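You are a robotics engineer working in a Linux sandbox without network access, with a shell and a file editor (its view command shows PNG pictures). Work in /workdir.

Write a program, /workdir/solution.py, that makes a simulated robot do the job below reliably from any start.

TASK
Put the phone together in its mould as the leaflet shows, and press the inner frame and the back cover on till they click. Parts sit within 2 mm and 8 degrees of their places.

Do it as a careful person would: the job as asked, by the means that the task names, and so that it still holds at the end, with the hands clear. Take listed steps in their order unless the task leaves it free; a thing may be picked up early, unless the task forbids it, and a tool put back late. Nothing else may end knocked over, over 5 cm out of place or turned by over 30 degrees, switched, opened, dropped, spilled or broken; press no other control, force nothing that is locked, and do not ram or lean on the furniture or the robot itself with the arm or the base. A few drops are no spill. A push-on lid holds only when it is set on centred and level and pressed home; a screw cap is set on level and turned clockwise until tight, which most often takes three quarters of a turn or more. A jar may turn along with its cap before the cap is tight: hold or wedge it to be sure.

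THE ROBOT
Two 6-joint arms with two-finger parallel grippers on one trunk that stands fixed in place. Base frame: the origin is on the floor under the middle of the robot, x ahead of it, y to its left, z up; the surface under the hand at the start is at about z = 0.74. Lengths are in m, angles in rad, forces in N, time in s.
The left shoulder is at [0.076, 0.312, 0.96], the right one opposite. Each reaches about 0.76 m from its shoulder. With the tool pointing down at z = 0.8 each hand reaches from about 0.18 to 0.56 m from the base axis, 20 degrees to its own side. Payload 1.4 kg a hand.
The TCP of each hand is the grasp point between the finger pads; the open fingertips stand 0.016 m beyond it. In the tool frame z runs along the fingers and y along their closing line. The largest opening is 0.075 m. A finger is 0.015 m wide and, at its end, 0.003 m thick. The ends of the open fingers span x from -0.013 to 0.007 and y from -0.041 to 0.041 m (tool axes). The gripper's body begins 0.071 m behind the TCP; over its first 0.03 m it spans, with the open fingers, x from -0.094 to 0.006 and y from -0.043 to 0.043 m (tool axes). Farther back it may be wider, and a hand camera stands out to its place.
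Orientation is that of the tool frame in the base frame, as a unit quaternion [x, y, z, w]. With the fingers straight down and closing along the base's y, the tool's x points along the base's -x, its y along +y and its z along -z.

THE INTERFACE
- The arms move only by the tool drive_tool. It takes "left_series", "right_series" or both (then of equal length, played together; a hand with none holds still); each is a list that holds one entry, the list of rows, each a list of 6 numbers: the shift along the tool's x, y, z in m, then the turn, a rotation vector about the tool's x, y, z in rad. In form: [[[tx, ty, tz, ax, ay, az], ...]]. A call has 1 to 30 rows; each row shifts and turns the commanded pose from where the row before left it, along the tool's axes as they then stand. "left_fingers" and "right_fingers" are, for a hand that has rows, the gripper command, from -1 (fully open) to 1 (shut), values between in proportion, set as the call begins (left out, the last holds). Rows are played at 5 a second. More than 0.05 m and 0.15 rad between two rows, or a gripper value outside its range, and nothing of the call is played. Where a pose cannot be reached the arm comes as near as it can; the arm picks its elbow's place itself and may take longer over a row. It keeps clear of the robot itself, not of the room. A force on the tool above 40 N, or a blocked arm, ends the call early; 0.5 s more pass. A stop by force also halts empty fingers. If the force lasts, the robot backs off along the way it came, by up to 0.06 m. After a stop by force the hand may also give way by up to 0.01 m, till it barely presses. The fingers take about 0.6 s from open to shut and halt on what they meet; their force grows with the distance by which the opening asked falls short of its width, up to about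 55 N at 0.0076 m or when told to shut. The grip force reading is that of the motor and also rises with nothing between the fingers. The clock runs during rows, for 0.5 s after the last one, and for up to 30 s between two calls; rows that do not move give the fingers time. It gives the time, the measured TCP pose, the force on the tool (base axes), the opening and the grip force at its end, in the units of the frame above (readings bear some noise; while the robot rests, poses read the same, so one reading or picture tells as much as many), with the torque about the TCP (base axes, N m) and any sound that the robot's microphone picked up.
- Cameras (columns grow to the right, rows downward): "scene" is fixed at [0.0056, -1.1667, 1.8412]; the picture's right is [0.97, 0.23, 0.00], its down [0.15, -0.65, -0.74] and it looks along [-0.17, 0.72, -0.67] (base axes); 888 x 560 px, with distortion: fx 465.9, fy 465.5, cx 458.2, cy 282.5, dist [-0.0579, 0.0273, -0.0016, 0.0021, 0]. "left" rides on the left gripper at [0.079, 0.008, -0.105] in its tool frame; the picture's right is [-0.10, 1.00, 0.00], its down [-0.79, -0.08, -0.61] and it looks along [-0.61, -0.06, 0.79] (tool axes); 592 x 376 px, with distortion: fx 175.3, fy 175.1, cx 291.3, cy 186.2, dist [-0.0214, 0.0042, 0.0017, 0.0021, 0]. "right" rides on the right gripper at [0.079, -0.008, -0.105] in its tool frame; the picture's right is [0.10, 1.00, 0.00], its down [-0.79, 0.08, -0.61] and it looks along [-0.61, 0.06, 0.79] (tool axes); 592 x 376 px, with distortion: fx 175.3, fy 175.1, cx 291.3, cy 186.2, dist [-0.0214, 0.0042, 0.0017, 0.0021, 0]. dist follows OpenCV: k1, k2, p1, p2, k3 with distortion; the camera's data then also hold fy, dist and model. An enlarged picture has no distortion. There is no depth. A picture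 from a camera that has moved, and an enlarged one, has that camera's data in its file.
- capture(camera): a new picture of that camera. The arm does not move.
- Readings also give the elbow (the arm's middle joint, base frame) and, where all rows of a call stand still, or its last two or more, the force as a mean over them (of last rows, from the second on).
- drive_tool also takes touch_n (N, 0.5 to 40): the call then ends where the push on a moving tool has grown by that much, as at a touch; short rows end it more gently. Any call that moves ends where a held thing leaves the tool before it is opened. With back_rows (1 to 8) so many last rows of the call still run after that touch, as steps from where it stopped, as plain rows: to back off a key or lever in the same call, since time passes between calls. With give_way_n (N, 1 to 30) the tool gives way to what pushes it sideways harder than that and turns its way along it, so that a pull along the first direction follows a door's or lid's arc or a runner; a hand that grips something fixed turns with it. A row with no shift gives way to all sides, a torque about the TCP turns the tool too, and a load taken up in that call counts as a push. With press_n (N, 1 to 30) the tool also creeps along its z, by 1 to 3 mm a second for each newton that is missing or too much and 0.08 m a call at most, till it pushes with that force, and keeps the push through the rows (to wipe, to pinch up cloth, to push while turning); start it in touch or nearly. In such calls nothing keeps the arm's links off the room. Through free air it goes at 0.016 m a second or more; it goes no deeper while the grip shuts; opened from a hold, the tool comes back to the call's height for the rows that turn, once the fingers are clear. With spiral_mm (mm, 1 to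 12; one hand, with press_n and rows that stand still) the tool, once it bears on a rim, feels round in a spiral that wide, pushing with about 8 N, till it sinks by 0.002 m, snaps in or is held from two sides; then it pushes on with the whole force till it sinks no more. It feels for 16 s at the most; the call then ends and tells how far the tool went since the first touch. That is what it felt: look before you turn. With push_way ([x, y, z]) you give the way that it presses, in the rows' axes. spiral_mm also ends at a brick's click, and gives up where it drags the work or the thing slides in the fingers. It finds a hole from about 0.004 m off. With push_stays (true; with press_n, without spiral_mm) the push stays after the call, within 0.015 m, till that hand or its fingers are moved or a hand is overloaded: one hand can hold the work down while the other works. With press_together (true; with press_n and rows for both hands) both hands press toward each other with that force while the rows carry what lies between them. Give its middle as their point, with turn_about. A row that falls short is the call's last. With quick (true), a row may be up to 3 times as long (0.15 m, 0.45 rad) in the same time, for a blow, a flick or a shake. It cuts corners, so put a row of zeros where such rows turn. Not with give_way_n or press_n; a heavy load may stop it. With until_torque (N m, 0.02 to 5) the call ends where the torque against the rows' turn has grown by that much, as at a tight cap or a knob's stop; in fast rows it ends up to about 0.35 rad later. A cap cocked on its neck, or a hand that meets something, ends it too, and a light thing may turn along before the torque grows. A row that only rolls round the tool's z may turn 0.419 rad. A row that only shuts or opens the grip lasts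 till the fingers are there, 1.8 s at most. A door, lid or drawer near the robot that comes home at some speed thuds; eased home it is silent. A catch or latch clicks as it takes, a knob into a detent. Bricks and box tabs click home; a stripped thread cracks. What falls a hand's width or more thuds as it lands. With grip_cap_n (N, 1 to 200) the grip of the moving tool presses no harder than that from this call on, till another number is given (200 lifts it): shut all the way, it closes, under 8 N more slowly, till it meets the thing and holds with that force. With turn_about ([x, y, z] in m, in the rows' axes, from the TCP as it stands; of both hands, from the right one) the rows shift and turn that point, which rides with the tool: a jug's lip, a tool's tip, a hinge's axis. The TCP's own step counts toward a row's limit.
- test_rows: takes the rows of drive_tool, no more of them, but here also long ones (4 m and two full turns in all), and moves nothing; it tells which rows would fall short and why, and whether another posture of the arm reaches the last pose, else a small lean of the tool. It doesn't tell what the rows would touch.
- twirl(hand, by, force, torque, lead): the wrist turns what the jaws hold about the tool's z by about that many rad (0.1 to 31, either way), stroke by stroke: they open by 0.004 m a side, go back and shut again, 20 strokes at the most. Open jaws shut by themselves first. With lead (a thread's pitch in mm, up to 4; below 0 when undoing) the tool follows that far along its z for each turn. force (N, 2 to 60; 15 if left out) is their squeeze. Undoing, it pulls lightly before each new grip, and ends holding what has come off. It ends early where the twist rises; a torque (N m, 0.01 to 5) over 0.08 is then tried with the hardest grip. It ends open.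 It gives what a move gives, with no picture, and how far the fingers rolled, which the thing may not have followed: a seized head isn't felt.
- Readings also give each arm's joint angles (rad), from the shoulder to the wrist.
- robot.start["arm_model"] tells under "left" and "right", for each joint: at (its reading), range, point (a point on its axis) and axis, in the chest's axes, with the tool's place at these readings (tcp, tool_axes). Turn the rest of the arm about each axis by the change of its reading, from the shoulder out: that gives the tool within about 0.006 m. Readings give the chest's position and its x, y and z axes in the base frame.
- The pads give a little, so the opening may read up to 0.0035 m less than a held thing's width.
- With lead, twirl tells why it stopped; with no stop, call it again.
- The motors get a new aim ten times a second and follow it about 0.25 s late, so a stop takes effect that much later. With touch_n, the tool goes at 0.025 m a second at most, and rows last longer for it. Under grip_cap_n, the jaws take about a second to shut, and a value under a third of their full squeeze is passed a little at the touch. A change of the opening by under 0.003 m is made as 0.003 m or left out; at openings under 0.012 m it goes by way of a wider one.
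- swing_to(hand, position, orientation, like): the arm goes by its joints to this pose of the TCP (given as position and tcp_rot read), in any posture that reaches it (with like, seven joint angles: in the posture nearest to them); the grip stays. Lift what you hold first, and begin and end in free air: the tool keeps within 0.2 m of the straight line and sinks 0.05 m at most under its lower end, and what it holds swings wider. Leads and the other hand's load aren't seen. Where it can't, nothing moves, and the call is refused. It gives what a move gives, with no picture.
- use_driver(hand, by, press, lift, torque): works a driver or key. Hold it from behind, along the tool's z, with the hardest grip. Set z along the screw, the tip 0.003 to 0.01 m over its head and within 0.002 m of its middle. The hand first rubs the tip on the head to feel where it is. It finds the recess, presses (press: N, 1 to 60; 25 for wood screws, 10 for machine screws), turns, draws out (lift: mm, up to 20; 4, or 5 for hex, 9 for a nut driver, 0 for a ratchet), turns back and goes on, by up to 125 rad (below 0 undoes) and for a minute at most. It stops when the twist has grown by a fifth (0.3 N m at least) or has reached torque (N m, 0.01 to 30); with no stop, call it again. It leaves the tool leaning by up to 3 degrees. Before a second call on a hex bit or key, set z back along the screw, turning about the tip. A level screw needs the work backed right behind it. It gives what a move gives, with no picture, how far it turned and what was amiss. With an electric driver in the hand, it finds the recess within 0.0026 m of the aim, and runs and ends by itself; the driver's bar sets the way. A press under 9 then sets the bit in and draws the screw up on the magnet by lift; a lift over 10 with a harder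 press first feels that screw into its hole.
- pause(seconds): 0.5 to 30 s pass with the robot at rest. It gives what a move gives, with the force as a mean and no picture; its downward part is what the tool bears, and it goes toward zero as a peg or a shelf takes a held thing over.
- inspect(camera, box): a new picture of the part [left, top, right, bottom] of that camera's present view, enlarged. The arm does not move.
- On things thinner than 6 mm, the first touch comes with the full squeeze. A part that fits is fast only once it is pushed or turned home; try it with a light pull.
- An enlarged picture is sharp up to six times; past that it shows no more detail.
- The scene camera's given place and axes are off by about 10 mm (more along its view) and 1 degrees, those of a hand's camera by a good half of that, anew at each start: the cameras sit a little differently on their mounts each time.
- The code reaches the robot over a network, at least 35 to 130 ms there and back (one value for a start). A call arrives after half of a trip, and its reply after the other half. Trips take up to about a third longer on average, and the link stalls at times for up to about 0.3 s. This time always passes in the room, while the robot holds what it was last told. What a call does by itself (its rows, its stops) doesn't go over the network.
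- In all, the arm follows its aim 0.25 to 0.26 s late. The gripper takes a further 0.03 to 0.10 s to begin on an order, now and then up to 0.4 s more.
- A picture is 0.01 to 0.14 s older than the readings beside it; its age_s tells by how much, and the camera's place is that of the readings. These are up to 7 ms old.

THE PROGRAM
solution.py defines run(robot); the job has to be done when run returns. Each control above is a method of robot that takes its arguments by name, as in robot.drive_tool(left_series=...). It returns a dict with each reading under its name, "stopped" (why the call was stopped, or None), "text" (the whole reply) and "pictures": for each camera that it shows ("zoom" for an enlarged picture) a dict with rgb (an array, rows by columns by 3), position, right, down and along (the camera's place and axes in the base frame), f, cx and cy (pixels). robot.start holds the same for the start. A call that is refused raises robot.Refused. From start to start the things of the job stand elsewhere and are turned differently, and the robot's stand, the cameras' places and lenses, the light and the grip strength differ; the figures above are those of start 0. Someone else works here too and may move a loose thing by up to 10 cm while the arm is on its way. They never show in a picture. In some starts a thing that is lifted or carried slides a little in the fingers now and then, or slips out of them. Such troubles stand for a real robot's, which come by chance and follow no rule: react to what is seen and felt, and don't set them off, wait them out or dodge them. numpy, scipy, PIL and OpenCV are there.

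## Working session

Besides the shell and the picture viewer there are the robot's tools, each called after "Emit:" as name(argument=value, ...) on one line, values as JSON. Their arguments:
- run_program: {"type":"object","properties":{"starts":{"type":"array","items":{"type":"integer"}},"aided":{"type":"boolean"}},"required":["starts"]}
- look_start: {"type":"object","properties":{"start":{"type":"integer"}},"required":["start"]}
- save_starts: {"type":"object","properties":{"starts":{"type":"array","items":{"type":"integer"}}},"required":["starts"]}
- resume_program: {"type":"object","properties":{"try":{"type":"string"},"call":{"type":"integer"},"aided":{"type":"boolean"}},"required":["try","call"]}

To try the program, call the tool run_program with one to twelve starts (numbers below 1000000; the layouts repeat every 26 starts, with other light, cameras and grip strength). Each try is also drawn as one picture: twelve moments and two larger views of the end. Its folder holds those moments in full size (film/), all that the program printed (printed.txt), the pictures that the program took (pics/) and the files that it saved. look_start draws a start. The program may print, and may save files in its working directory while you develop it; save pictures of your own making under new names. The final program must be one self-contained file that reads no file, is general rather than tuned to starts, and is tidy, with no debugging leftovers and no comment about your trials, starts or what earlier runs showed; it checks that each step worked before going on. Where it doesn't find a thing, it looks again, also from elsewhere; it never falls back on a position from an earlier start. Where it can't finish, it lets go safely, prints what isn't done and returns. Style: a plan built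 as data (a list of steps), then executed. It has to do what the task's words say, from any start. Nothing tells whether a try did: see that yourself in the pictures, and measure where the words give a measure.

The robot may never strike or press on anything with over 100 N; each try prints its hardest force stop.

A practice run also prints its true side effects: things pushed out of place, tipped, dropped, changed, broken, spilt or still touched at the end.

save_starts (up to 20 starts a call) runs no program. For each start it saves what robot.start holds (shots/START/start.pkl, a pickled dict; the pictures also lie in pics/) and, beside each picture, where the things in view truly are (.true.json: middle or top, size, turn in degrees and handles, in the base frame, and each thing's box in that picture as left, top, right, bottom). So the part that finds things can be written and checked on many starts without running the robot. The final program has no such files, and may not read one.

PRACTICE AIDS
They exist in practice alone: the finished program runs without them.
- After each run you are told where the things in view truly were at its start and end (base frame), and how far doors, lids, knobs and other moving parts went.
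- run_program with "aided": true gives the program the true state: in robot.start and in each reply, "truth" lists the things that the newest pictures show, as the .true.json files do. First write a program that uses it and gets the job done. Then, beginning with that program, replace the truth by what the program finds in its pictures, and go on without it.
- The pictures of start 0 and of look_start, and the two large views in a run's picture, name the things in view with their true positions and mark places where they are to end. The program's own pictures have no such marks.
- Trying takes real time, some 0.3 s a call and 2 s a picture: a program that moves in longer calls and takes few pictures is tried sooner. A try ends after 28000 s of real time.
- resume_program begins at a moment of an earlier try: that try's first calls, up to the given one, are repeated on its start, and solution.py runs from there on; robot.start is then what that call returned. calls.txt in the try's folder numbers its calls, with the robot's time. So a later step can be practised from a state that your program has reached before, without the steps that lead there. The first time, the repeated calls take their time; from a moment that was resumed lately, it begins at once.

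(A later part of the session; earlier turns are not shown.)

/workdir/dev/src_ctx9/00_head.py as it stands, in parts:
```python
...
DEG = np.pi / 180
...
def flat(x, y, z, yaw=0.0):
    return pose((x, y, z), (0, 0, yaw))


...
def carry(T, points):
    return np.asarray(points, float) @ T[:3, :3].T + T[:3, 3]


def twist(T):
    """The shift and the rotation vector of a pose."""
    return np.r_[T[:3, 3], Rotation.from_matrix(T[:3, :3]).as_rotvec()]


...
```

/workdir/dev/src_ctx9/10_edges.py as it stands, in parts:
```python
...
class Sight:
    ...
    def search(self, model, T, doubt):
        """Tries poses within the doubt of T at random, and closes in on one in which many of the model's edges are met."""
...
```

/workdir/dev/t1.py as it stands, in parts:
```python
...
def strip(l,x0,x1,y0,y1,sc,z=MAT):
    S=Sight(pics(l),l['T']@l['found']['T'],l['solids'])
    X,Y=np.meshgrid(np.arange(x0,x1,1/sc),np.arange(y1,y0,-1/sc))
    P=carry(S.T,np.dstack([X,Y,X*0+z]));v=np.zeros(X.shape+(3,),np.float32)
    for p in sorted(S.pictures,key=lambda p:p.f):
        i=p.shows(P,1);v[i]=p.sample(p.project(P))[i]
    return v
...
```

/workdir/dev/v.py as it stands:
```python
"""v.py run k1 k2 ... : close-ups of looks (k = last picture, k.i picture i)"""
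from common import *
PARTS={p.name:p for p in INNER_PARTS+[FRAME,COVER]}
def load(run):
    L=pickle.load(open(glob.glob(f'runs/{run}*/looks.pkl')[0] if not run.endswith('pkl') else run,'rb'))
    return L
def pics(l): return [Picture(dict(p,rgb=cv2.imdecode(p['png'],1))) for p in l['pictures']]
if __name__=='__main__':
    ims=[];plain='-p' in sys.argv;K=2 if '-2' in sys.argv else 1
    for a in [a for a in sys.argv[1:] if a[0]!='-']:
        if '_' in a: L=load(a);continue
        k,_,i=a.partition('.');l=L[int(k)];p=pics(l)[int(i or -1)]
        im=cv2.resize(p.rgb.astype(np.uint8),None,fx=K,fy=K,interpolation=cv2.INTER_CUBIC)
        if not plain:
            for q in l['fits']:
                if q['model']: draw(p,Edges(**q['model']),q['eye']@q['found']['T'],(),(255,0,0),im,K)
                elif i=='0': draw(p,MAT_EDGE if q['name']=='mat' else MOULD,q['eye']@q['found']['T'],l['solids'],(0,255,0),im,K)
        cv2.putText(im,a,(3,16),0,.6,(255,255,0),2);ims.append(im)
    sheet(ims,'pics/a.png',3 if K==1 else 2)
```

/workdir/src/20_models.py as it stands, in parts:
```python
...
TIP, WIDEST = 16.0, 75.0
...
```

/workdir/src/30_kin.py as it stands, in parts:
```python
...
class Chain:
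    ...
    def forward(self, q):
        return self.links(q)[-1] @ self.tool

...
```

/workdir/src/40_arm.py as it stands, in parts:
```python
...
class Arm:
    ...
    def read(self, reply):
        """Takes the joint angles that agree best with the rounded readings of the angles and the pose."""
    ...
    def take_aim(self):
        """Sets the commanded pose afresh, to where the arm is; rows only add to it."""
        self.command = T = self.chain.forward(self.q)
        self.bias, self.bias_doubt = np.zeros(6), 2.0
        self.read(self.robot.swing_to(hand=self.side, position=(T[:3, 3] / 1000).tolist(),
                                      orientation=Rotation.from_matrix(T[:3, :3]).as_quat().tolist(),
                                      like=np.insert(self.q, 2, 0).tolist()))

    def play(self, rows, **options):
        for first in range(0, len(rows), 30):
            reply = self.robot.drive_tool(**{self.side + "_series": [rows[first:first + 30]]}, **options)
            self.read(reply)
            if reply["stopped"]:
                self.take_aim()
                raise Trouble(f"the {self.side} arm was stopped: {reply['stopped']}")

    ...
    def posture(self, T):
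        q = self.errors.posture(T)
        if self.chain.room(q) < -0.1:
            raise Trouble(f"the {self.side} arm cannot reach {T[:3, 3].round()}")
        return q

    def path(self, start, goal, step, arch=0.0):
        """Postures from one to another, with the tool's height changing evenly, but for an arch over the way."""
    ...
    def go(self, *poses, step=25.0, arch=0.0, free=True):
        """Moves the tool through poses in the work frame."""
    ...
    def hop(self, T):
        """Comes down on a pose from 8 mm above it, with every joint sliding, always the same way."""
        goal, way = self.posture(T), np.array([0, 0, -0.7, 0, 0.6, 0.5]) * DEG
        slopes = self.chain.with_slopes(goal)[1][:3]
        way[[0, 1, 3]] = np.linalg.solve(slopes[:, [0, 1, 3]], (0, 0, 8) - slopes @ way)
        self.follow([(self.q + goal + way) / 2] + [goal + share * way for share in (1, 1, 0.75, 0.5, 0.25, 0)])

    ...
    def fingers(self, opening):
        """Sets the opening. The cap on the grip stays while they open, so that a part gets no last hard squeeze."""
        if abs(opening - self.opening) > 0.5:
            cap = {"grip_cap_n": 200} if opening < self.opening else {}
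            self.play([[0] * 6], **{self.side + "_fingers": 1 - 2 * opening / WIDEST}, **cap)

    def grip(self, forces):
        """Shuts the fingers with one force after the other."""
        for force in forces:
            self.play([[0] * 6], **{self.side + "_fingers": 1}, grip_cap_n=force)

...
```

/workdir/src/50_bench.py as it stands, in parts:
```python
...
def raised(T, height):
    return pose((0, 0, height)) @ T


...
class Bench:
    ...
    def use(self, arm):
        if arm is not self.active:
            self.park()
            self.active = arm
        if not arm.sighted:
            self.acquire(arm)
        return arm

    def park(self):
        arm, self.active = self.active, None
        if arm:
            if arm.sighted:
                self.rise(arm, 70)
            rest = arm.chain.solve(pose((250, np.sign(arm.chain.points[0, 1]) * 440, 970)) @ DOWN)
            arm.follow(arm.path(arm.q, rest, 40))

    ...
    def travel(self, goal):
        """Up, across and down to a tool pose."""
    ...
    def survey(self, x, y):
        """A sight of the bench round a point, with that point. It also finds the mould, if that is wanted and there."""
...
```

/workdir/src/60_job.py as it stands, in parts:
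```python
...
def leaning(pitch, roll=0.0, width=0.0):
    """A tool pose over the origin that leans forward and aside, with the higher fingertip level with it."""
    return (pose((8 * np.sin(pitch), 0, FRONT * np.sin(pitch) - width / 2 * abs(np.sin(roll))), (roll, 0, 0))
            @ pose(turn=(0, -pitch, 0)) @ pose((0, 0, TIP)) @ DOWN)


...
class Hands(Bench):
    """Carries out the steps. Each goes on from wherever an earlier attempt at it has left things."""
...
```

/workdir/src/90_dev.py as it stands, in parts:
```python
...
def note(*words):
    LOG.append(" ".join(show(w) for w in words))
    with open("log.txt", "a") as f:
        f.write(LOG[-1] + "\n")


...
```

View /workdir/pics/a.png

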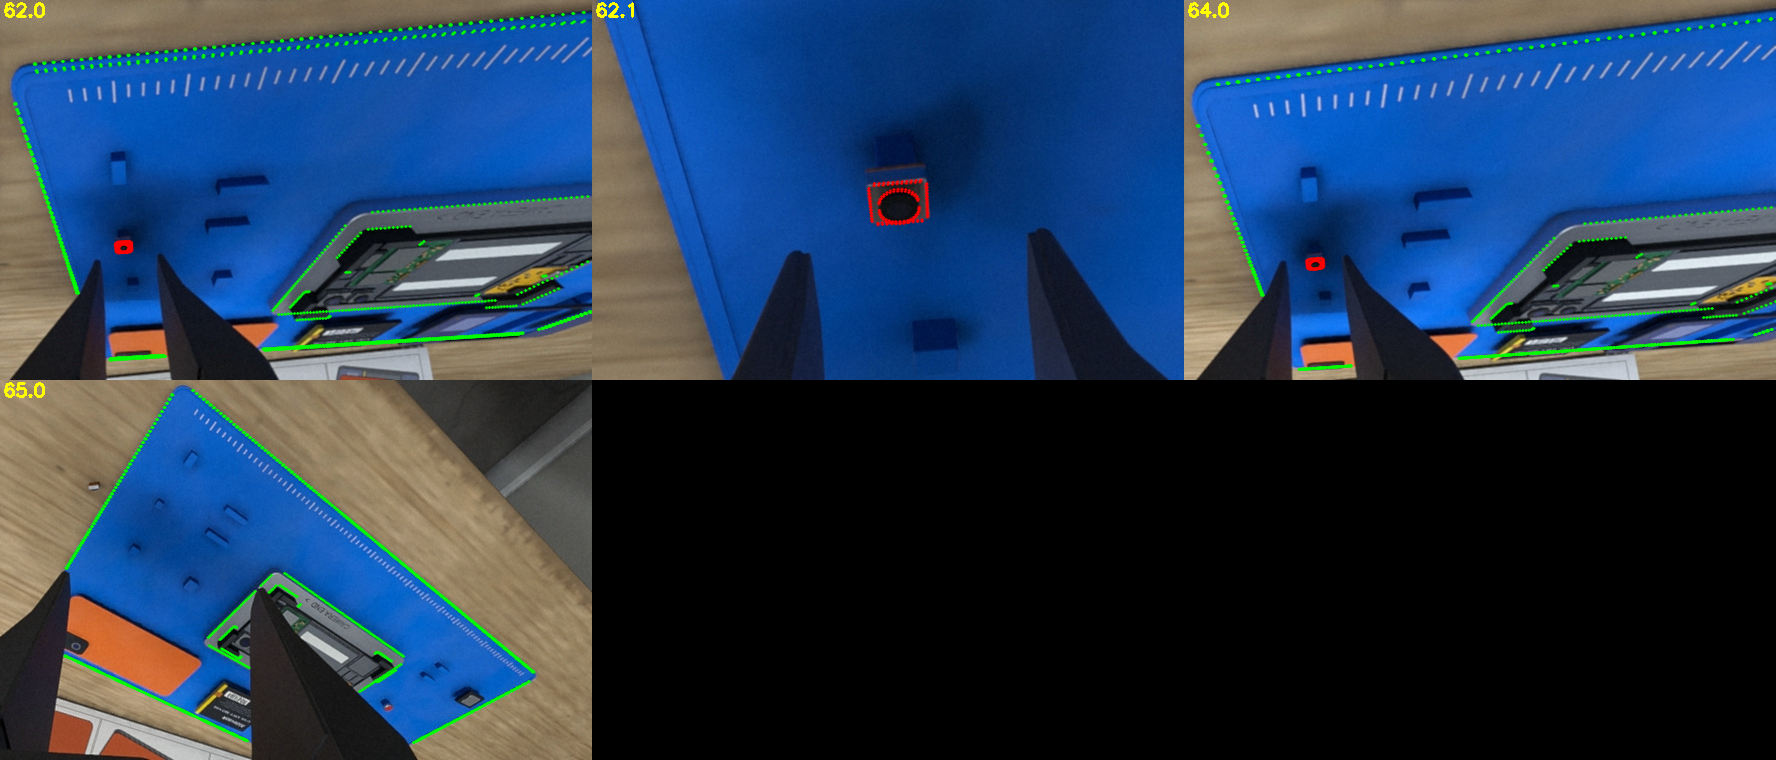

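```bash
cd /workdir && cat > dev/kk.py <<'E'
import glob,re,sys,numpy as np
np.set_printoptions(precision=2,suppress=True,linewidth=200)
K=[];R=[]
for f in sorted(glob.glob('runs/04*/log.txt')+glob.glob('runs/03[5-9]*/log.txt')+glob.glob('runs/05*/log.txt')+glob.glob('runs/06*/log.txt')):
    L=open(f).read().split('\n')
    for i,l in enumerate(L):
        if l.startswith('PICK'): pk=l
        if 'HOPS' in l: hp=l
        if 'CLOSED' in l:
            k=np.array(l.split('kick')[1].strip(' []').split(),float)
            el=float(re.search(r'elbows \((\S+)',pk).group(1))
            K.append((*k,el))
            if np.abs(k).max()>1.5: print(f[5:17],pk[5:19],'el',el,k,hp.strip()[:90],'|',L[i+1][:50] if 'TROUBLE' in L[i+1] else L[i+2][:50] if 'TROUBLE' in L[i+2] else '')
        if l.startswith('     kick'):
            R.append(np.array(l.split('kick')[1].strip(' []').split(),float))
K=np.array(K);R=np.array(R)
print(len(K),np.sqrt((K[:,:3]**2).mean(0)),np.percentile(abs(K[:,2]),[50,80,90,95,99]),len(R),np.sqrt((R**2).mean(0)))
for a,b in ((0,.95),(.95,1.2),(1.2,1.5),(1.5,3)):
    m=(K[:,3]>a)&(K[:,3]<=b);print(a,b,m.sum(),np.sqrt((K[m,:3]**2).mean(0)),(abs(K[m,2])>1).mean())
E
python3 dev/kk.py; python3 - <<'E'
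import sys;sys.path.insert(0,'/workdir/dev')
import os;os.chdir('/workdir')
from common import *
from v import load
L=load('049_start175')
for i,l in enumerate(L[:70]):
    if l.get('mould') is not None: print(i,twist(l['mould'])[[0,1,5]]*(1,1,1/DEG),end=' | ')
E
```

```text
040_start119 inner frame le el 0.57 [0.2 2.2 2.8] HOPS 7 first [-0.3 -3.3 -7.4] rms [1.1 2.5 3.3] bias [-0.  -0.  -0.4  0.2 -0.1 -0.1] | 
041_start119 inner frame le el 0.57 [-0.1  2.   4.3] HOPS 18 first [-0.6 -4.7 -8.5] rms [1.  2.2 3.2] bias [-0.   0.1 -0.8  0.5 -0.2 -0.2] | 
042_start119 inner frame le el 0.93 [-1.6  0.  -0.2] HOPS 12 first [-1.6 -2.6 -3.9] rms [1.3 1.6 2.3] bias [-0.  -0.1  0.1 -0.2 -0.1 -0.1] | TROUBLE the fingers did not shut on the inner fram
042_start119 inner frame le el 0.96 [-1.  -1.4 -2.5] HOPS 2 first [-0.8 -2.7 -3.4] rms [0.4 0.4 0.2] bias [-0.1 -0.1 -0.3  0.1 -0.2 -0.1] | TROUBLE the fingers did not shut on the inner fram
043_start119 inner frame le el 0.93 [0.5 2.  0.3] HOPS 13 first [1.4 0.  1.5] rms [0.9 1.7 2.1] bias [-0.  -0.1  0.1 -0.3  0.   0. ] | 
046_start133 small camera l el 0.92 [-1.7 -0.6 -2. ] HOPS 23 first [-2.4 -0.1 -0.3] rms [0.9 0.8 2. ] bias [-0.1  0.4 -1.4  1.  -0.3  0.1] | 
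046_start136 logic board le el 0.87 [-1.5  0.5 -3.6] HOPS 5 first [ 0.1 -1.2 -0.4] rms [1.2 0.5 1.3] bias [-0.   0.1 -0.3  0.1 -0.   0. ] | TROUBLE the fingers have a poor hold on the logic 
046_start148 logic board le el 1.07 [1.5 1.2 2.3] HOPS 3 first [-1.1 -1.3 -0.4] rms [0.4 0.5 1.9] bias [ 0.  -0.2  0.1 -0.1 -0.   0.1] | TROUBLE the fingers did not shut on the logic boar
046_start148 back cover rig el 1.02 [-1.4  1.9  0.7] HOPS 4 first [-0.9 -0.5  1.7] rms [0.9 1.2 2.1] bias [-0.   0.2  0.2 -0.4 -0.  -0. ] | 
047_start136 back cover rig el 0.97 [-1.2  1.6  0.5] HOPS 41 first [-0.3  1.6  0.7] rms [0.8 0.7 1.1] bias [ 0.1  0.8  0.1 -0.2  0.3 -0.1] | TROUBLE the fingers have a poor hold on the back c
047_start145 inner frame le el 0.79 [ 0.6 -0.4 -1.9] HOPS 11 first [ 0.  -0.9  0.3] rms [0.7 1.  1.1] bias [ 0.  -0.1  0.3 -0.5 -0.1 -0. ] | TROUBLE the fingers have a poor hold on the inner 
047_start145 back cover rig el 0.9 [-1.7  1.   0.2] HOPS 21 first [-0.4 -0.7 -1.3] rms [0.5 1.1 1.1] bias [ 0.   0.2  0.4 -0.5 -0.  -0.2] | 
049_start156 small camera r el 1.72 [-0.6  1.6  0.7] HOPS 7 first [ 1.5 -1.4 -1.3] rms [0.9 0.5 0.8] bias [ 0.  -0.1 -0.1 -0.1 -0.1 -0. ] | 
049_start156 inner frame le el 1.06 [0.7 2.1 2.2] HOPS 3 first [ 1.1 -0.1 -0.2] rms [0.9 1.1 0.7] bias [-0.2  0.1 -0.2  0.1 -0.2 -0.1] | 
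049_start159 selfie camera  el 1.01 [ 0.6  0.3 -1.6] HOPS 7 first [-0.4 -1.6 -0.3] rms [1.2 1.2 1.2] bias [-0.  -0.1  0.1 -0.3 -0.1  0. ] | 
049_start171 inner frame le el 0.81 [0.3 1.6 1.9] HOPS 7 first [ 0.  -2.  -3.5] rms [0.6 1.  1.6] bias [-0.  -0.1 -0.2 -0.  -0.2 -0.1] | 
049_start175 logic board le el 1.09 [-0.9 -2.  -3.2] HOPS 2 first [-0.3  0.6 -1. ] rms [0.8 0.2 0.2] bias [ 0.1 -0.1  0.1 -0.   0.   0.1] | TROUBLE the fingers have a poor hold on the logic 
049_start175 selfie camera  el 0.87 [0.7 0.8 1.9] HOPS 5 first [-0.2 -0.5 -0.1] rms [0.7 0.5 0.9] bias [-0.  -0.2  0.2 -0.3  0.   0.1] | TROUBLE the fingers did not shut on the selfie cam
049_start175 selfie camera  el 0.93 [ 1.6 -0.6  0.9] HOPS 12 first [-0.3 -1.  -2.6] rms [0.8 1.  1.2] bias [-0.  -0.  -0.2  0.2  0.   0.1] | TROUBLE the fingers did not shut on the selfie cam
222 [0.6  0.62 0.75] [0.2  0.6  1.1  1.59 3.12] 199 [0.55 0.49 0.39]
0 0.95 68 [0.7  0.73 1.05] 0.22058823529411764
0.95 1.2 34 [0.72 0.9  1.08] 0.23529411764705882
1.2 1.5 27 [0.55 0.35 0.37] 0.037037037037037035
1.5 3 93 [0.47 0.46 0.27] 0.010752688172043012
1 [ -0.05 -19.83   0.02] | 2 [ -0.03 -19.79   0.02] | 3 [ -0.02 -19.83   0.01] | 4 [ -0.01 -19.86   0.01] | 5 [  0.01 -19.88   0.  ] | 6 [  0.04 -19.89  -0.01] | 7 [  0.06 -19.88   0.  ] | 8 [  0.07 -19.88  -0.01] | 9 [  0.06 -19.87  -0.02] | 10 [  0.08 -19.9   -0.01] | 11 [  0.1  -19.92  -0.02] | 12 [  0.11 -19.94  -0.02] | 13 [  0.12 -19.95  -0.02] | 14 [  0.12 -19.95  -0.03] | 15 [  0.17 -19.83  -0.03] | 16 [  0.13 -19.83  -0.05] | 17 [  0.14 -19.82  -0.06] | 18 [  0.14 -19.83  -0.07] | 19 [  0.15 -20.09  -0.06] | 20 [  0.14 -20.11  -0.07] | 21 [  0.13 -20.13  -0.08] | 22 [  0.14 -20.12  -0.06] | 23 [  0.15 -20.16  -0.06] | 24 [  0.06 -20.27  -0.08] | 25 [  0.15 -20.04  -0.14] |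 26 [  0.21 -20.05  -0.16] | 27 [  0.3  -20.03  -0.18] | 28 [  0.37 -20.1   -0.17] | 29 [  0.29 -20.07  -0.17] | 30 [  0.28 -20.06  -0.16] | 31 [  0.27 -20.05  -0.15] | 32 [  0.27 -20.05  -0.14] | 33 [  0.26 -20.06  -0.14] | 34 [  0.26 -20.06  -0.15] | 35 [  0.33 -20.18  -0.16] | 36 [  0.56 -20.13  -0.12] | 37 [  0.71 -20.06  -0.14] | 38 [  0.8  -19.85  -0.17] | 39 [  0.33 -20.37  -0.22] | 40 [  0.47 -20.36  -0.23] | 41 [  0.44 -20.33  -0.15] | 42 [  0.44 -20.3   -0.14] | 43 [  0.45 -20.29  -0.14] | 44 [  0.45 -20.27  -0.14] | 45 [  0.46 -20.27  -0.14] | 46 [  0.44 -20.26  -0.13] | 47 [  0.4  -20.19  -0.12] | 48 [  0.37 -20.05  -0.16] | 49 [  0.36 -20.21  -0.17] | 50 [  0.43 -20.25  -0.18] | 51 [  0.36 -20.22  -0.18] | 52 [  0.37 -20.23  -0.17] | 53 [  0.38 -20.23  -0.17] | 54 [  0.39 -20.22  -0.16] | 55 [  0.3  -20.3   -0.18] | 56 [  0.2  -20.47  -0.19] | 57 [  0.33 -20.64  -0.16] | 58 [  0.2  -20.89  -0.16] | 59 [  0.23 -21.01  -0.11] | 60 [  0.12 -21.09  -0.13] | 61 [  0.02 -21.62  -0.15] | 62 [  0.03 -21.62  -0.11] | 63 [  0.03 -21.6   -0.12] | 64 [  0.03 -21.59  -0.12] | 65 [  0.03 -21.59  -0.12] | 66 [  0.05 -21.6   -0.12] | 67 [  0.05 -21.6   -0.12] | 68 [  0.05 -21.6   -0.12] | 69 [  0.05 -21.6   -0.12] | 
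```

```bash
cd /workdir && ls exp; cat dev/build.py; cat exp/cont.py; grep -c "" /dev/null; for r in runs/049_*; do echo $r $(grep -c " all " $r/log.txt) $(grep " all " $r/log.txt | grep -c '!mat') $(grep " all " $r/log.txt | grep -c '!mou'); done; grep -h " all " runs/049_start1[56]*/log.txt runs/049_start17[16]/log.txt runs/04[67]*/log.txt| grep '!mat\|!mou' | cut -c1-170 | head -50
```

```text
cont.py
e1.py
e2.py
e3.py
e4.py
e5.py
e6.py
fault.py
pop.py
pop2.py
rest.py
squeeze.py
touch.py
truth.py
"""build.py [exp.py] [run call] : builds solution.py for development"""
import sys,glob,base64,zlib
a=sys.argv[1:]
s=''.join(open(f).read() for f in sorted(glob.glob('/workdir/src/*.py')))
if a and a[0].endswith('.py'): s+='\n\n'+open(a.pop(0)).read()
if a:
    d=open(glob.glob(f'/workdir/runs/{a[0]}*/state_{a[1]}.pkl')[0],'rb').read()
    s+=f'\nSTATE = ({base64.b64encode(zlib.compress(d))!r}, {a[1]})\n'
open('/workdir/solution.py','w').write(s)
compile(s,'solution.py','exec')
print(len(s))
LAST = {}


def truth(robot, tag, camera="left"):
    out = []
    for t in robot.capture(camera=camera).get("truth", []):
        if "leaflet" not in t["name"]:
            key = (t["tilt"], str(t["foot_top_z"]))
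            if LAST.get(t["name"], key) != key:
                out.append(f'{t["name"][-11:]} {t["centre"]} {t["yaw"]} tilt {t["tilt"]} {t["foot_top_z"]};')
            LAST[t["name"]] = key
    note("TRUTH", tag, "c", CALLS[0], *out)


for name in ("pick", "place", "nudge", "press", "take_off"):
    @around(Hands, name)
    def _(call, self, *a, name=name):
        try:
            call()
        finally:
            truth(self.robot, "after " + name, self.active.side if self.active else "scene")
for step in FILLING + CLOSING + REOPENING:
    step.action = getattr(Hands, step.action.__name__)


def EXPERIMENT(hands):
    truth(hands.robot, "scene", "scene")
    plan = [s for s in FILLING if s.arguments[0] not in hands.fitted]
    plan = plan + CLOSING if plan else CLOSING
    left = execute(hands.robot, hands, plan)
    trouble_with(hands.robot, hands.park)
    print("left", [s.text for s in left])
0
runs/049_start156 47 2 6
runs/049_start159 46 4 1
runs/049_start160 46 0 7
runs/049_start162 51 8 5
runs/049_start165 47 6 7
runs/049_start171 48 5 4
runs/049_start175 123 17 25
runs/049_start176 48 5 10
  L23r t210 c133 tip [138.3 -17.8   1.9] d [-0.9 -0.6 -0.1] all 0.91/530 mat 1.00/231 !mou 0.59/60 ++++rul 0.94/34 lar 0.99/83 [139.73 -15.44 -3.20 0.00 0.00 6.29] 
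  L24r t222 c139 tip [137.1 -14.6  -0.8] d [0.3 0.6 0.3] all 0.90/518 mat 1.00/229 !mou 0.54/54 ++++rul 0.89/33 lar 0.98/82 [139.68 -15.45 -3.20 0.00 0.00 6.30] 
  L25r t225 c142 tip [137.  -14.6  -0.7] d [ 0.1  0.  -0.1] all 0.92/504 mat 1.00/270 !mou 0.54/36 ++++rul 0.86/37 lar 0.81/50 [139.52 -14.36 -2.58 -0.17 -1.71 6.75] 
  L46r t391 c247 tip [ 205.3 -101.8    0.8] d [-0.  -0.4 -0.2] all 0.84/189 mat 1.00/122 !mou 0.56/22 +!rul 0.43/9 !ear 0.70/70 [204.92 -100.06 -3.21 0.00 0.00 -4.24] ear
  L47r t398 c251 tip [ 203.6 -100.1   -1.2] d [-0.9  0.1  0.4] all 0.88/195 mat 1.00/120 !mou 0.59/24 +!rul 0.40/8 ear 0.79/79 [204.91 -100.06 -3.20 0.00 0.00 -3.86] 
  L48r t401 c254 tip [ 204.3 -100.2   -2.2] d [ 0.3 -0.2 -0.3] all 0.86/191 mat 1.00/120 !mou 0.56/20 +!rul 0.35/6 !ear 0.71/71 [204.95 -100.10 -3.22 0.00 0.00 -3.85] ear
  L69l t564 c356 tip [-139.6  -16.8   20.4] d [0.8 0.6 0.4] all 0.79/441 !mat 0.60/111 mou 0.90/263 ++rul 1.00/22 mot 0.84/54 [-140.14 -14.87 -3.20 0.00 0.00 0.03] 
  L90l t687 c445 tip [ 0.4 91.4  0.1] d [-0.6  0.3  0.2] all 0.66/127 !mat 0.32/12 mou 0.79/119 bat 0.91/180 [0.33 88.34 -3.11 -0.22 -0.39 2.87] 
  L65l t449 c306 tip [-141.2  -17.2   -1. ] d [-0.5  0.1 -0.1] all 0.84/342 !mat 0.47/60 mou 0.81/209 +mot 0.91/58 [-140.02 -15.24 -3.20 0.00 0.00 0.00] 
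  L66l t456 c310 tip [-139.6  -15.7   -2.5] d [ 1.  -0.5 -0.1] all 0.78/313 !mat 0.55/55 mou 0.84/213 +mot 0.88/56 [-140.04 -15.19 -3.20 0.00 0.00 0.00] 
  L67l t459 c313 tip [-139.8  -15.8   -2.5] d [0.  0.  0.1] all 0.89/347 !mat 0.62/74 mou 0.93/242 +mot 0.98/45 [-139.88 -15.26 -2.02 -1.04 1.96 0.00] 
  L78l t532 c362 tip [-187.1  -74.1   -2. ] d [0.6 0.3 0. ] all 0.84/214 mat 0.98/126 !mou 0.64/54 rul 1.00/16 lou 0.90/104 [-199.79 -74.89 -3.20 0.00 0.00 5.85] 
  L117l t783 c531 tip [119.7  85.3  -3.5] d [-0.6  0.3 -0.4] all 0.86/214 !mat 0.56/111 mou 0.96/105 rul 0.96/27 bac 0.96/234 [148.26 85.23 -3.25 0.35 0.08 -0.14] 
  L41r t310 c204 tip [ 206.6 -100.4   19.2] d [0.6 0.3 0.1] all 0.89/268 mat 1.00/196 !mou 0.64/27 +rul 0.73/19 ear 0.85/85 [204.92 -100.03 -3.20 0.00 0.00 -4.04] 
  L42r t317 c209 tip [ 204.7 -101.7   -0.3] d [-0.5 -0.3 -0.2] all 0.87/181 mat 1.00/122 !mou 0.41/9 +!rul 0.42/5 ear 0.83/83 [204.87 -100.04 -3.20 0.00 0.00 -4.02] 
  L43r t323 c213 tip [205.3 -99.8  -3.1] d [ 0.   0.  -0.1] all 0.87/177 mat 1.00/123 !mou 0.28/5 +ear 0.85/85 [204.86 -100.06 -3.20 0.00 0.00 -4.01] 
  L71l t514 c339 tip [-188.4  -70.2   21.7] d [-1.1  1.7  0.6] all 0.77/255 mat 1.00/157 !mou 0.57/74 rul 1.00/20 lou 0.91/106 [-199.90 -74.93 -3.20 0.00 0.00 6.01] 
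  L72l t520 c344 tip [-188.1  -75.4    0.7] d [-0.3  0.1 -0. ] all 0.80/209 mat 0.97/130 !mou 0.54/45 rul 1.00/16 lou 0.84/97 [-199.90 -74.87 -3.20 0.00 0.00 5.95] 
  L73l t524 c347 tip [-187.8  -74.1   -2.3] d [-0.2 -0.  -0.1] all 0.81/210 mat 0.97/130 !mou 0.57/47 rul 1.00/16 lou 0.85/99 [-199.87 -74.83 -3.20 0.00 0.00 5.93] 
  L74l t527 c351 tip [-187.8  -74.2   -2.3] d [ 0.6 -0.2  0.1] all 0.76/174 mat 0.97/139 !mou 0.51/45 rul 1.00/21 lou 0.97/106 [-199.96 -75.39 -2.97 -0.79 -0.10 4.89] 
  L27l t276 c165 tip [143.  -17.2   1.4] d [ 0.2 -0.3 -0.3] all 0.80/160 !mat 0.60/66 mou 0.89/93 rul 0.78/25 lar 0.86/72 [140.08 -14.91 -3.20 0.00 0.00 5.96] 
  L28l t304 c177 tip [144.8 -14.8   2. ] d [ 1.1 -0.5  0.5] all 0.76/154 !mat 0.61/65 mou 0.88/91 rul 0.77/24 lar 0.90/76 [140.07 -14.91 -3.20 0.00 0.00 5.99] 
  L29l t322 c185 tip [143.5 -13.7   0.8] d [ 0.4 -0.2  0.1] all 0.79/158 !mat 0.62/65 mou 0.88/92 rul 0.81/25 lar 0.90/76 [140.06 -14.90 -3.20 0.00 0.00 5.99] 
  L95l t799 c487 tip [ 4.2 93.1 26.4] d [ 4.9 -0.8  1.7] all 0.75/109 !mat 0.00/0 mou 0.83/110 bat 0.90/194 [-1.21 87.65 -3.20 0.00 0.00 3.47] 
  L96l t805 c492 tip [-1.1 91.8  5.5] d [-0.2  0.1 -0.2] all 0.65/102 !mat 0.50/7 mou 0.90/106 bat 0.88/189 [-1.12 87.66 -3.20 0.00 0.00 3.46] 
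  L98l t828 c505 tip [-1.  93.3  2.5] d [-0.6  0.1 -0.1] all 0.69/110 !mat 0.35/15 mou 0.80/94 bat 0.95/197 [-0.53 87.76 -3.14 0.00 0.11 3.13] 
  L113l t916 c562 tip [-93.5  86.8  25.5] d [2.1 0.4 1.6] !all 0.56/263 !all 0.44/146 all 0.60/269 !mat 0.45/107 !mou 0.62/95 inn 0.76/223 [-148.06 84.08 -3.20 0.00 0.00 
  L114l t923 c567 tip [-96.4  85.7   3.7] d [ 0.6 -0.5  0.2] !all 0.49/111 !all 0.52/112 !all 0.29/116 !all 0.26/115 all 0.62/133 mat 1.00/58 !mou 0.47/80 inn 0.83/240 [-
  L115l t953 c579 tip [-96.9  87.6   1.2] d [-1.5  0.4  0. ] !all 0.61/118 !all 0.61/118 all 0.66/121 mat 0.89/51 !mou 0.51/79 inn 0.83/242 [-147.64 83.93 -3.20 0.00 0.00
  L116l t957 c582 tip [-95.6  88.1   0.2] d [ 0.8 -0.2  0.3] all 0.82/134 mat 1.00/56 !mou 0.60/81 inn 0.83/242 [-147.63 83.88 -3.20 0.00 0.00 -0.00] 
  L117l t961 c586 tip [-95.1  88.    0.3] d [ 0.2 -0.   0.1] all 0.62/142 !mat 0.56/75 !mou 0.52/78 inn 0.85/236 [-147.08 83.87 -3.19 0.04 0.04 0.03] 
  L40r t330 c213 tip [ 204.4 -100.2   19.1] d [ 1.2  0.3 -0. ] all 0.79/264 mat 0.94/198 !mou 0.56/36 +!rul 0.64/23 ear 0.83/83 [204.89 -99.99 -3.20 0.00 0.00 -4.22] 
  L41r t335 c218 tip [ 204.5 -101.3    0.6] d [-0.1  0.1  0.2] all 0.85/186 mat 1.00/127 !mou 0.28/8 +!rul 0.59/13 ear 0.81/81 [204.91 -99.96 -3.20 0.00 0.00 -4.18] 
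  L42r t347 c224 tip [204.9 -99.8  -2.4] d [-0.2 -0.4 -0.3] all 0.84/182 mat 1.00/128 !mou 0.23/6 +!rul 0.38/6 ear 0.75/75 [204.92 -99.95 -3.20 0.00 0.00 -4.16] 
  L43r t350 c227 tip [204.6 -99.9  -2.4] d [0.7 0.5 0.2] all 0.88/185 mat 1.00/134 !mou 0.24/26 +!ear 0.68/57 [204.44 -100.00 -2.52 -1.54 2.09 -4.33] ear 0.67/56 [204.50 
  L60r t469 c310 tip [198.8 -59.4  20.4] d [-5.5  1.5  0.9] all 0.66/241 mat 0.86/146 !mou 0.42/45 +rul 1.00/26 sel 0.79/60 [204.98 -59.87 -3.20 0.00 0.00 1.57] 
  L61r t475 c315 tip [205.7 -60.5   0.9] d [ 1.1 -0.6 -0.1] all 0.75/239 mat 0.93/142 !mou 0.00/0 +rul 1.00/24 !sel 0.71/54 [205.02 -60.11 -3.22 0.02 -0.00 1.79] sel 0.87
  L87r t638 c423 tip [ 2.7 88.6 16.3] d [ 0.4 -0.9 -0. ] all 0.80/123 !mat 0.21/6 mou 0.94/119 !bat 0.71/154 [-0.09 87.53 -3.98 -0.44 0.17 3.16] bat 0.71/153 [-0.29 86.63
  L88r t644 c428 tip [-0.8 89.6  4.4] d [-0.7 -0.2  0.3] all 0.65/91 !mat 0.24/5 mou 0.71/84 !bat 0.65/140 [-0.24 86.69 -3.24 -0.01 0.02 2.95] bat 0.65/141 [-0.26 86.66 -
  L89r t658 c435 tip [-1.  91.6  1.8] d [-0.2 -0.1  0. ] all 0.63/87 !mat 0.20/4 mou 0.69/81 !bat 0.63/136 [-0.40 86.69 -3.22 -0.01 0.00 3.00] bat 0.64/139 [-0.42 86.71 -
  L90r t661 c439 tip [-0.8 91.7  1.8] d [-0.3 -0.1  0.4] !all 0.55/90 !all 0.55/90 all 0.55/91 !mat 0.12/6 mou 0.70/83 bat 0.76/156 [-0.56 86.77 -3.37 -0.65 -0.05 2.85] 
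  L106l t775 c507 tip [-92.4  90.2  24.6] d [3.  0.7 3. ] !all 0.59/137 !all 0.59/137 all 0.69/148 !mat 0.35/51 mou 0.91/104 !inn 0.74/220 [-148.23 83.21 -2.74 -0.02 0.18
  L107l t782 c512 tip [-95.3  86.1   5.2] d [ 0.9 -0.6 -0. ] !all 0.45/119 !all 0.45/119 !all 0.45/119 !all 0.45/119 all 0.58/125 mat 0.90/52 !mou 0.53/78 inn 0.88/255 [-
  L109l t794 c520 tip [-95.8  88.3   2.4] d [0.6 0.1 0.2] all 0.74/168 !mat 0.59/81 mou 0.94/91 inn 0.88/247 [-147.76 83.52 -2.95 0.05 0.19 -0.19] 
  L1l t22 c22 tip [-146.6  -32.3  150.3] d [1.3 1.  0.6] !all 0.38/267 !all 0.38/266 !all 0.53/369 !all 0.53/369 all 0.52/368 mat 0.78/315 !mou 0.16/46 !rul 0.49/44 
  L25r t261 c151 tip [136.6 -16.   -0.8] d [0.1 0.4 0.3] all 0.93/384 mat 1.00/239 !mou 0.64/58 +++rul 0.84/36 lar 0.95/61 [139.56 -15.74 -2.25 -1.69 0.45 6.06] 
  L42r t392 c234 tip [ 204.4 -100.7    0.9] d [ 0.8 -0.3 -0.5] all 0.69/202 mat 0.75/114 !mou 0.51/44 +!rul 0.42/20 ear 0.83/83 [204.83 -99.91 -3.20 0.00 0.00 -3.99] 
  L43r t399 c238 tip [ 203.1 -100.6   -1.8] d [-1.2 -0.1  0.2] all 0.75/209 mat 0.75/113 !mou 0.54/44 +!rul 0.23/11 ear 0.85/85 [204.81 -99.93 -3.20 0.00 0.00 -3.95] 
  L78l t681 c406 tip [-2.7 86.7  5.5] d [0.1 0.1 0.2] all 0.73/89 !mat 0.47/7 mou 0.83/91 bat 0.81/174 [-2.30 88.51 -3.20 0.00 0.00 3.49] 
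  L80l t706 c418 tip [-2.5 87.8  1.8] d [-0.2  0.3  0.4] all 0.85/100 !mat 0.79/11 mou 0.85/89 bat 0.81/174 [-2.33 88.49 -3.20 0.00 0.00 3.50] 
```

```bash
cd /workdir && cat exp/rest.py | head -60; cat > exp/kick.py <<'E'
def plain_run(robot):
    h = Hands(robot)
    for arm in h.arms:
        h.active = arm
        h.park()
    arm = h.use(h.arms[1])
    h.survey(0, 0)
    T = flat(205, -60, 30, np.pi / 2) @ leaning(21 * DEG)
    h.travel(T)
    arm.fingers(14)
    note("elbow", arm.q)
    tipof = lambda: carry(arm.chain.forward(arm.q), (0, 0, TIP))
    out = []
    for k in range(48):
        if k % 6 == 0:
            arm.go(raised(T, 8), step=7); arm.take_aim(); arm.hop(raised(T, 4)); arm.hop(T)
        arm.hop(T)
        rec, mode = [], k % 4
        qs = [arm.q]
        for j in range(4):
            a = tipof()
            if mode == 0: arm.play([[0] * 6])
            elif mode == 1: arm.read(robot.pause(seconds=1.0)) if j < 2 else arm.play([[0] * 6])
            elif mode == 2: arm.play([[0] * 6] * 8)
            else: arm.grip((6,)) if j % 2 == 0 else arm.fingers(14)
            rec.append(tipof() - a); qs.append(arm.q)
        note(mode, np.array(rec).round(1).tolist(), "dq", (np.diff(qs, axis=0)[0] / DEG).round(2).tolist(), "miss", ((qs[0] - arm.posture(T)) / DEG).round(2).tolist())
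E
python3 dev/build.py exp/kick.py
```

```text
def EXPERIMENT(self):
    part = all_parts()["small camera"]
    grip = self.choose_grip(part)
    arm = self.use(grip.arm)
    T = raised(self.lying(part) @ grip.tool, 16)
    self.travel(at_transit(T))
    arm.fingers(25)
    Z = [0] * 6
    def do(name, rows, **k):
        q, tip = arm.q, arm.tip
        arm.play(rows, **k)
        return "| %s %s %s" % (name, (arm.q - q).__truediv__(DEG).round(1)[1:4], (arm.tip - tip).round(1))
    def swing(q):
        arm.command = S = arm.chain.forward(q)
        arm.read(arm.robot.swing_to(hand=arm.side, position=(S[:3, 3] / 1000).tolist(), orientation=Rotation.from_matrix(S[:3, :3]).as_quat().tolist(), like=np.insert(q, 2, 0).tolist()))
    arm.take_aim()
    for k in range(14):
        arm.hop(T)
        s = "err %s bias %s " % (((arm.q - arm.posture(T)) / DEG).round(1)[1:4], (arm.bias / DEG).round(1)[1:4])
        s += do("dummy", [Z], left_fingers=1 - 50 / 75, grip_cap_n=200)
        s += do("shut6", [Z], left_fingers=1, grip_cap_n=6) + do("open", [Z], left_fingers=1 - 50 / 75, grip_cap_n=200)
        note(s)
    goal, way = arm.posture(T), np.array([0, 0, -0.7, 0, 0.6, 0.5]) * DEG
    slopes = arm.chain.with_slopes(goal)[1][:3]
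    way[[0, 1, 3]] = np.linalg.solve(slopes[:, [0, 1, 3]], (0, 0, 8) - slopes @ way)
    note("way", str(way / DEG))
    for k in range(14):
        t = NOW[0]
        lead = np.sign(way) * arm.SLACK
        swing(goal + way + lead)
        s = "up %s " % ((arm.q - goal - way) / DEG).round(1)
        swing(goal - lead)
        s += "down %s " % ((arm.q - goal) / DEG).round(1)
        swing(goal)
        s += "rest %s t %.1f" % (((arm.q - goal) / DEG).round(1), NOW[0] - t)
        if k % 2:
            s += do("shut6", [Z], left_fingers=1, grip_cap_n=6) + do("open", [Z], left_fingers=1 - 50 / 75, grip_cap_n=200)
        note(s)
97622
```

Emit:
run_program(starts=[175], aided=true)

```text
start 175: the program ran to its end; ended at 57 s after 38 calls; force stops 0; side effects: none; picture: runs/050_start175/film.png
truly, at the start (base frame, m): green logic board middle [0.438, -0.015, 0.752], turned -87.0 degrees; yellow charging board middle [0.438, 0.275, 0.752], turned -94.0 degrees; large rear camera middle [0.498, -0.005, 0.753], turned -84.0 degrees; earpiece middle [0.413, -0.07, 0.752], turned -94.0 degrees; loudspeaker middle [0.438, 0.335, 0.752], turned -84.0 degrees; slim battery middle [0.601, 0.135, 0.752], turned -87.0 degrees; dark blue inner frame middle [0.598, 0.283, 0.752], turned -90.0 degrees; orange back cover middle [0.598, -0.013, 0.752], turned -90.0 degrees
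truly, at the end (base frame, m): green logic board middle [0.438, -0.015, 0.752], turned -87.0 degrees; yellow charging board middle [0.438, 0.275, 0.752], turned -94.0 degrees; large rear camera middle [0.498, -0.005, 0.753], turned -84.0 degrees; earpiece middle [0.413, -0.07, 0.752], turned -94.0 degrees; loudspeaker middle [0.438, 0.335, 0.752], turned -84.0 degrees; slim battery middle [0.601, 0.135, 0.752], turned -87.0 degrees; dark blue inner frame middle [0.598, 0.283, 0.752], turned -90.0 degrees; orange back cover middle [0.598, -0.013, 0.752], turned -90.0 degrees; stripped phone chassis middle [0.493, 0.135, 0.755], turned -90.0 degrees; aluminium phone mould middle [0.493, 0.135, 0.753], turned -90.0 degrees; blue parts mat middle [0.513, 0.135, 0.745], turned -90.0 degrees; phone leaflet middle [0.792, 0.083, 0.873], turned -82.0 degrees
~^^^^^^^^^^^^^^^^^^^^^^^^^^^^^^^^^^^^^^^^^^^^^
  File "solution.py", line 1910, in _
    part, grip = b.dev_grip
                 ^^^^^^^^^^
AttributeError: 'Hands' object has no attribute 'dev_grip'
```

```bash
cd /workdir && sed -i 's/else: arm.grip((6,)) if j % 2 == 0/else: arm.play([[0] * 6], left_fingers=1, grip_cap_n=6) if j % 2 == 0/' exp/kick.py && python3 dev/build.py exp/kick.py
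```

```text
97657
```

Emit:
run_program(starts=[175], aided=true)

```text
start 175: the program ran to its end; ended at 478 s after 290 calls; force stops 0; side effects: none; picture: runs/051_start175/film.png
truly, at the start (base frame, m): green logic board middle [0.438, -0.015, 0.752], turned -87.0 degrees; yellow charging board middle [0.438, 0.275, 0.752], turned -94.0 degrees; large rear camera middle [0.498, -0.005, 0.753], turned -84.0 degrees; earpiece middle [0.413, -0.07, 0.752], turned -94.0 degrees; loudspeaker middle [0.438, 0.335, 0.752], turned -84.0 degrees; slim battery middle [0.601, 0.135, 0.752], turned -87.0 degrees; dark blue inner frame middle [0.598, 0.283, 0.752], turned -90.0 degrees; orange back cover middle [0.598, -0.013, 0.752], turned -90.0 degrees
truly, at the end (base frame, m): green logic board middle [0.438, -0.015, 0.752], turned -87.0 degrees; yellow charging board middle [0.438, 0.275, 0.752], turned -94.0 degrees; large rear camera middle [0.498, -0.005, 0.753], turned -84.0 degrees; earpiece middle [0.413, -0.07, 0.752], turned -94.0 degrees; loudspeaker middle [0.438, 0.335, 0.752], turned -84.0 degrees; slim battery middle [0.601, 0.135, 0.752], turned -87.0 degrees; dark blue inner frame middle [0.598, 0.283, 0.752], turned -90.0 degrees; orange back cover middle [0.598, -0.013, 0.752], turned -90.0 degrees; stripped phone chassis middle [0.493, 0.135, 0.755], turned -90.0 degrees; aluminium phone mould middle [0.493, 0.135, 0.753], turned -90.0 degrees; blue parts mat middle [0.513, 0.135, 0.745], turned -90.0 degrees; phone leaflet middle [0.792, 0.083, 0.873], turned -82.0 degrees
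```

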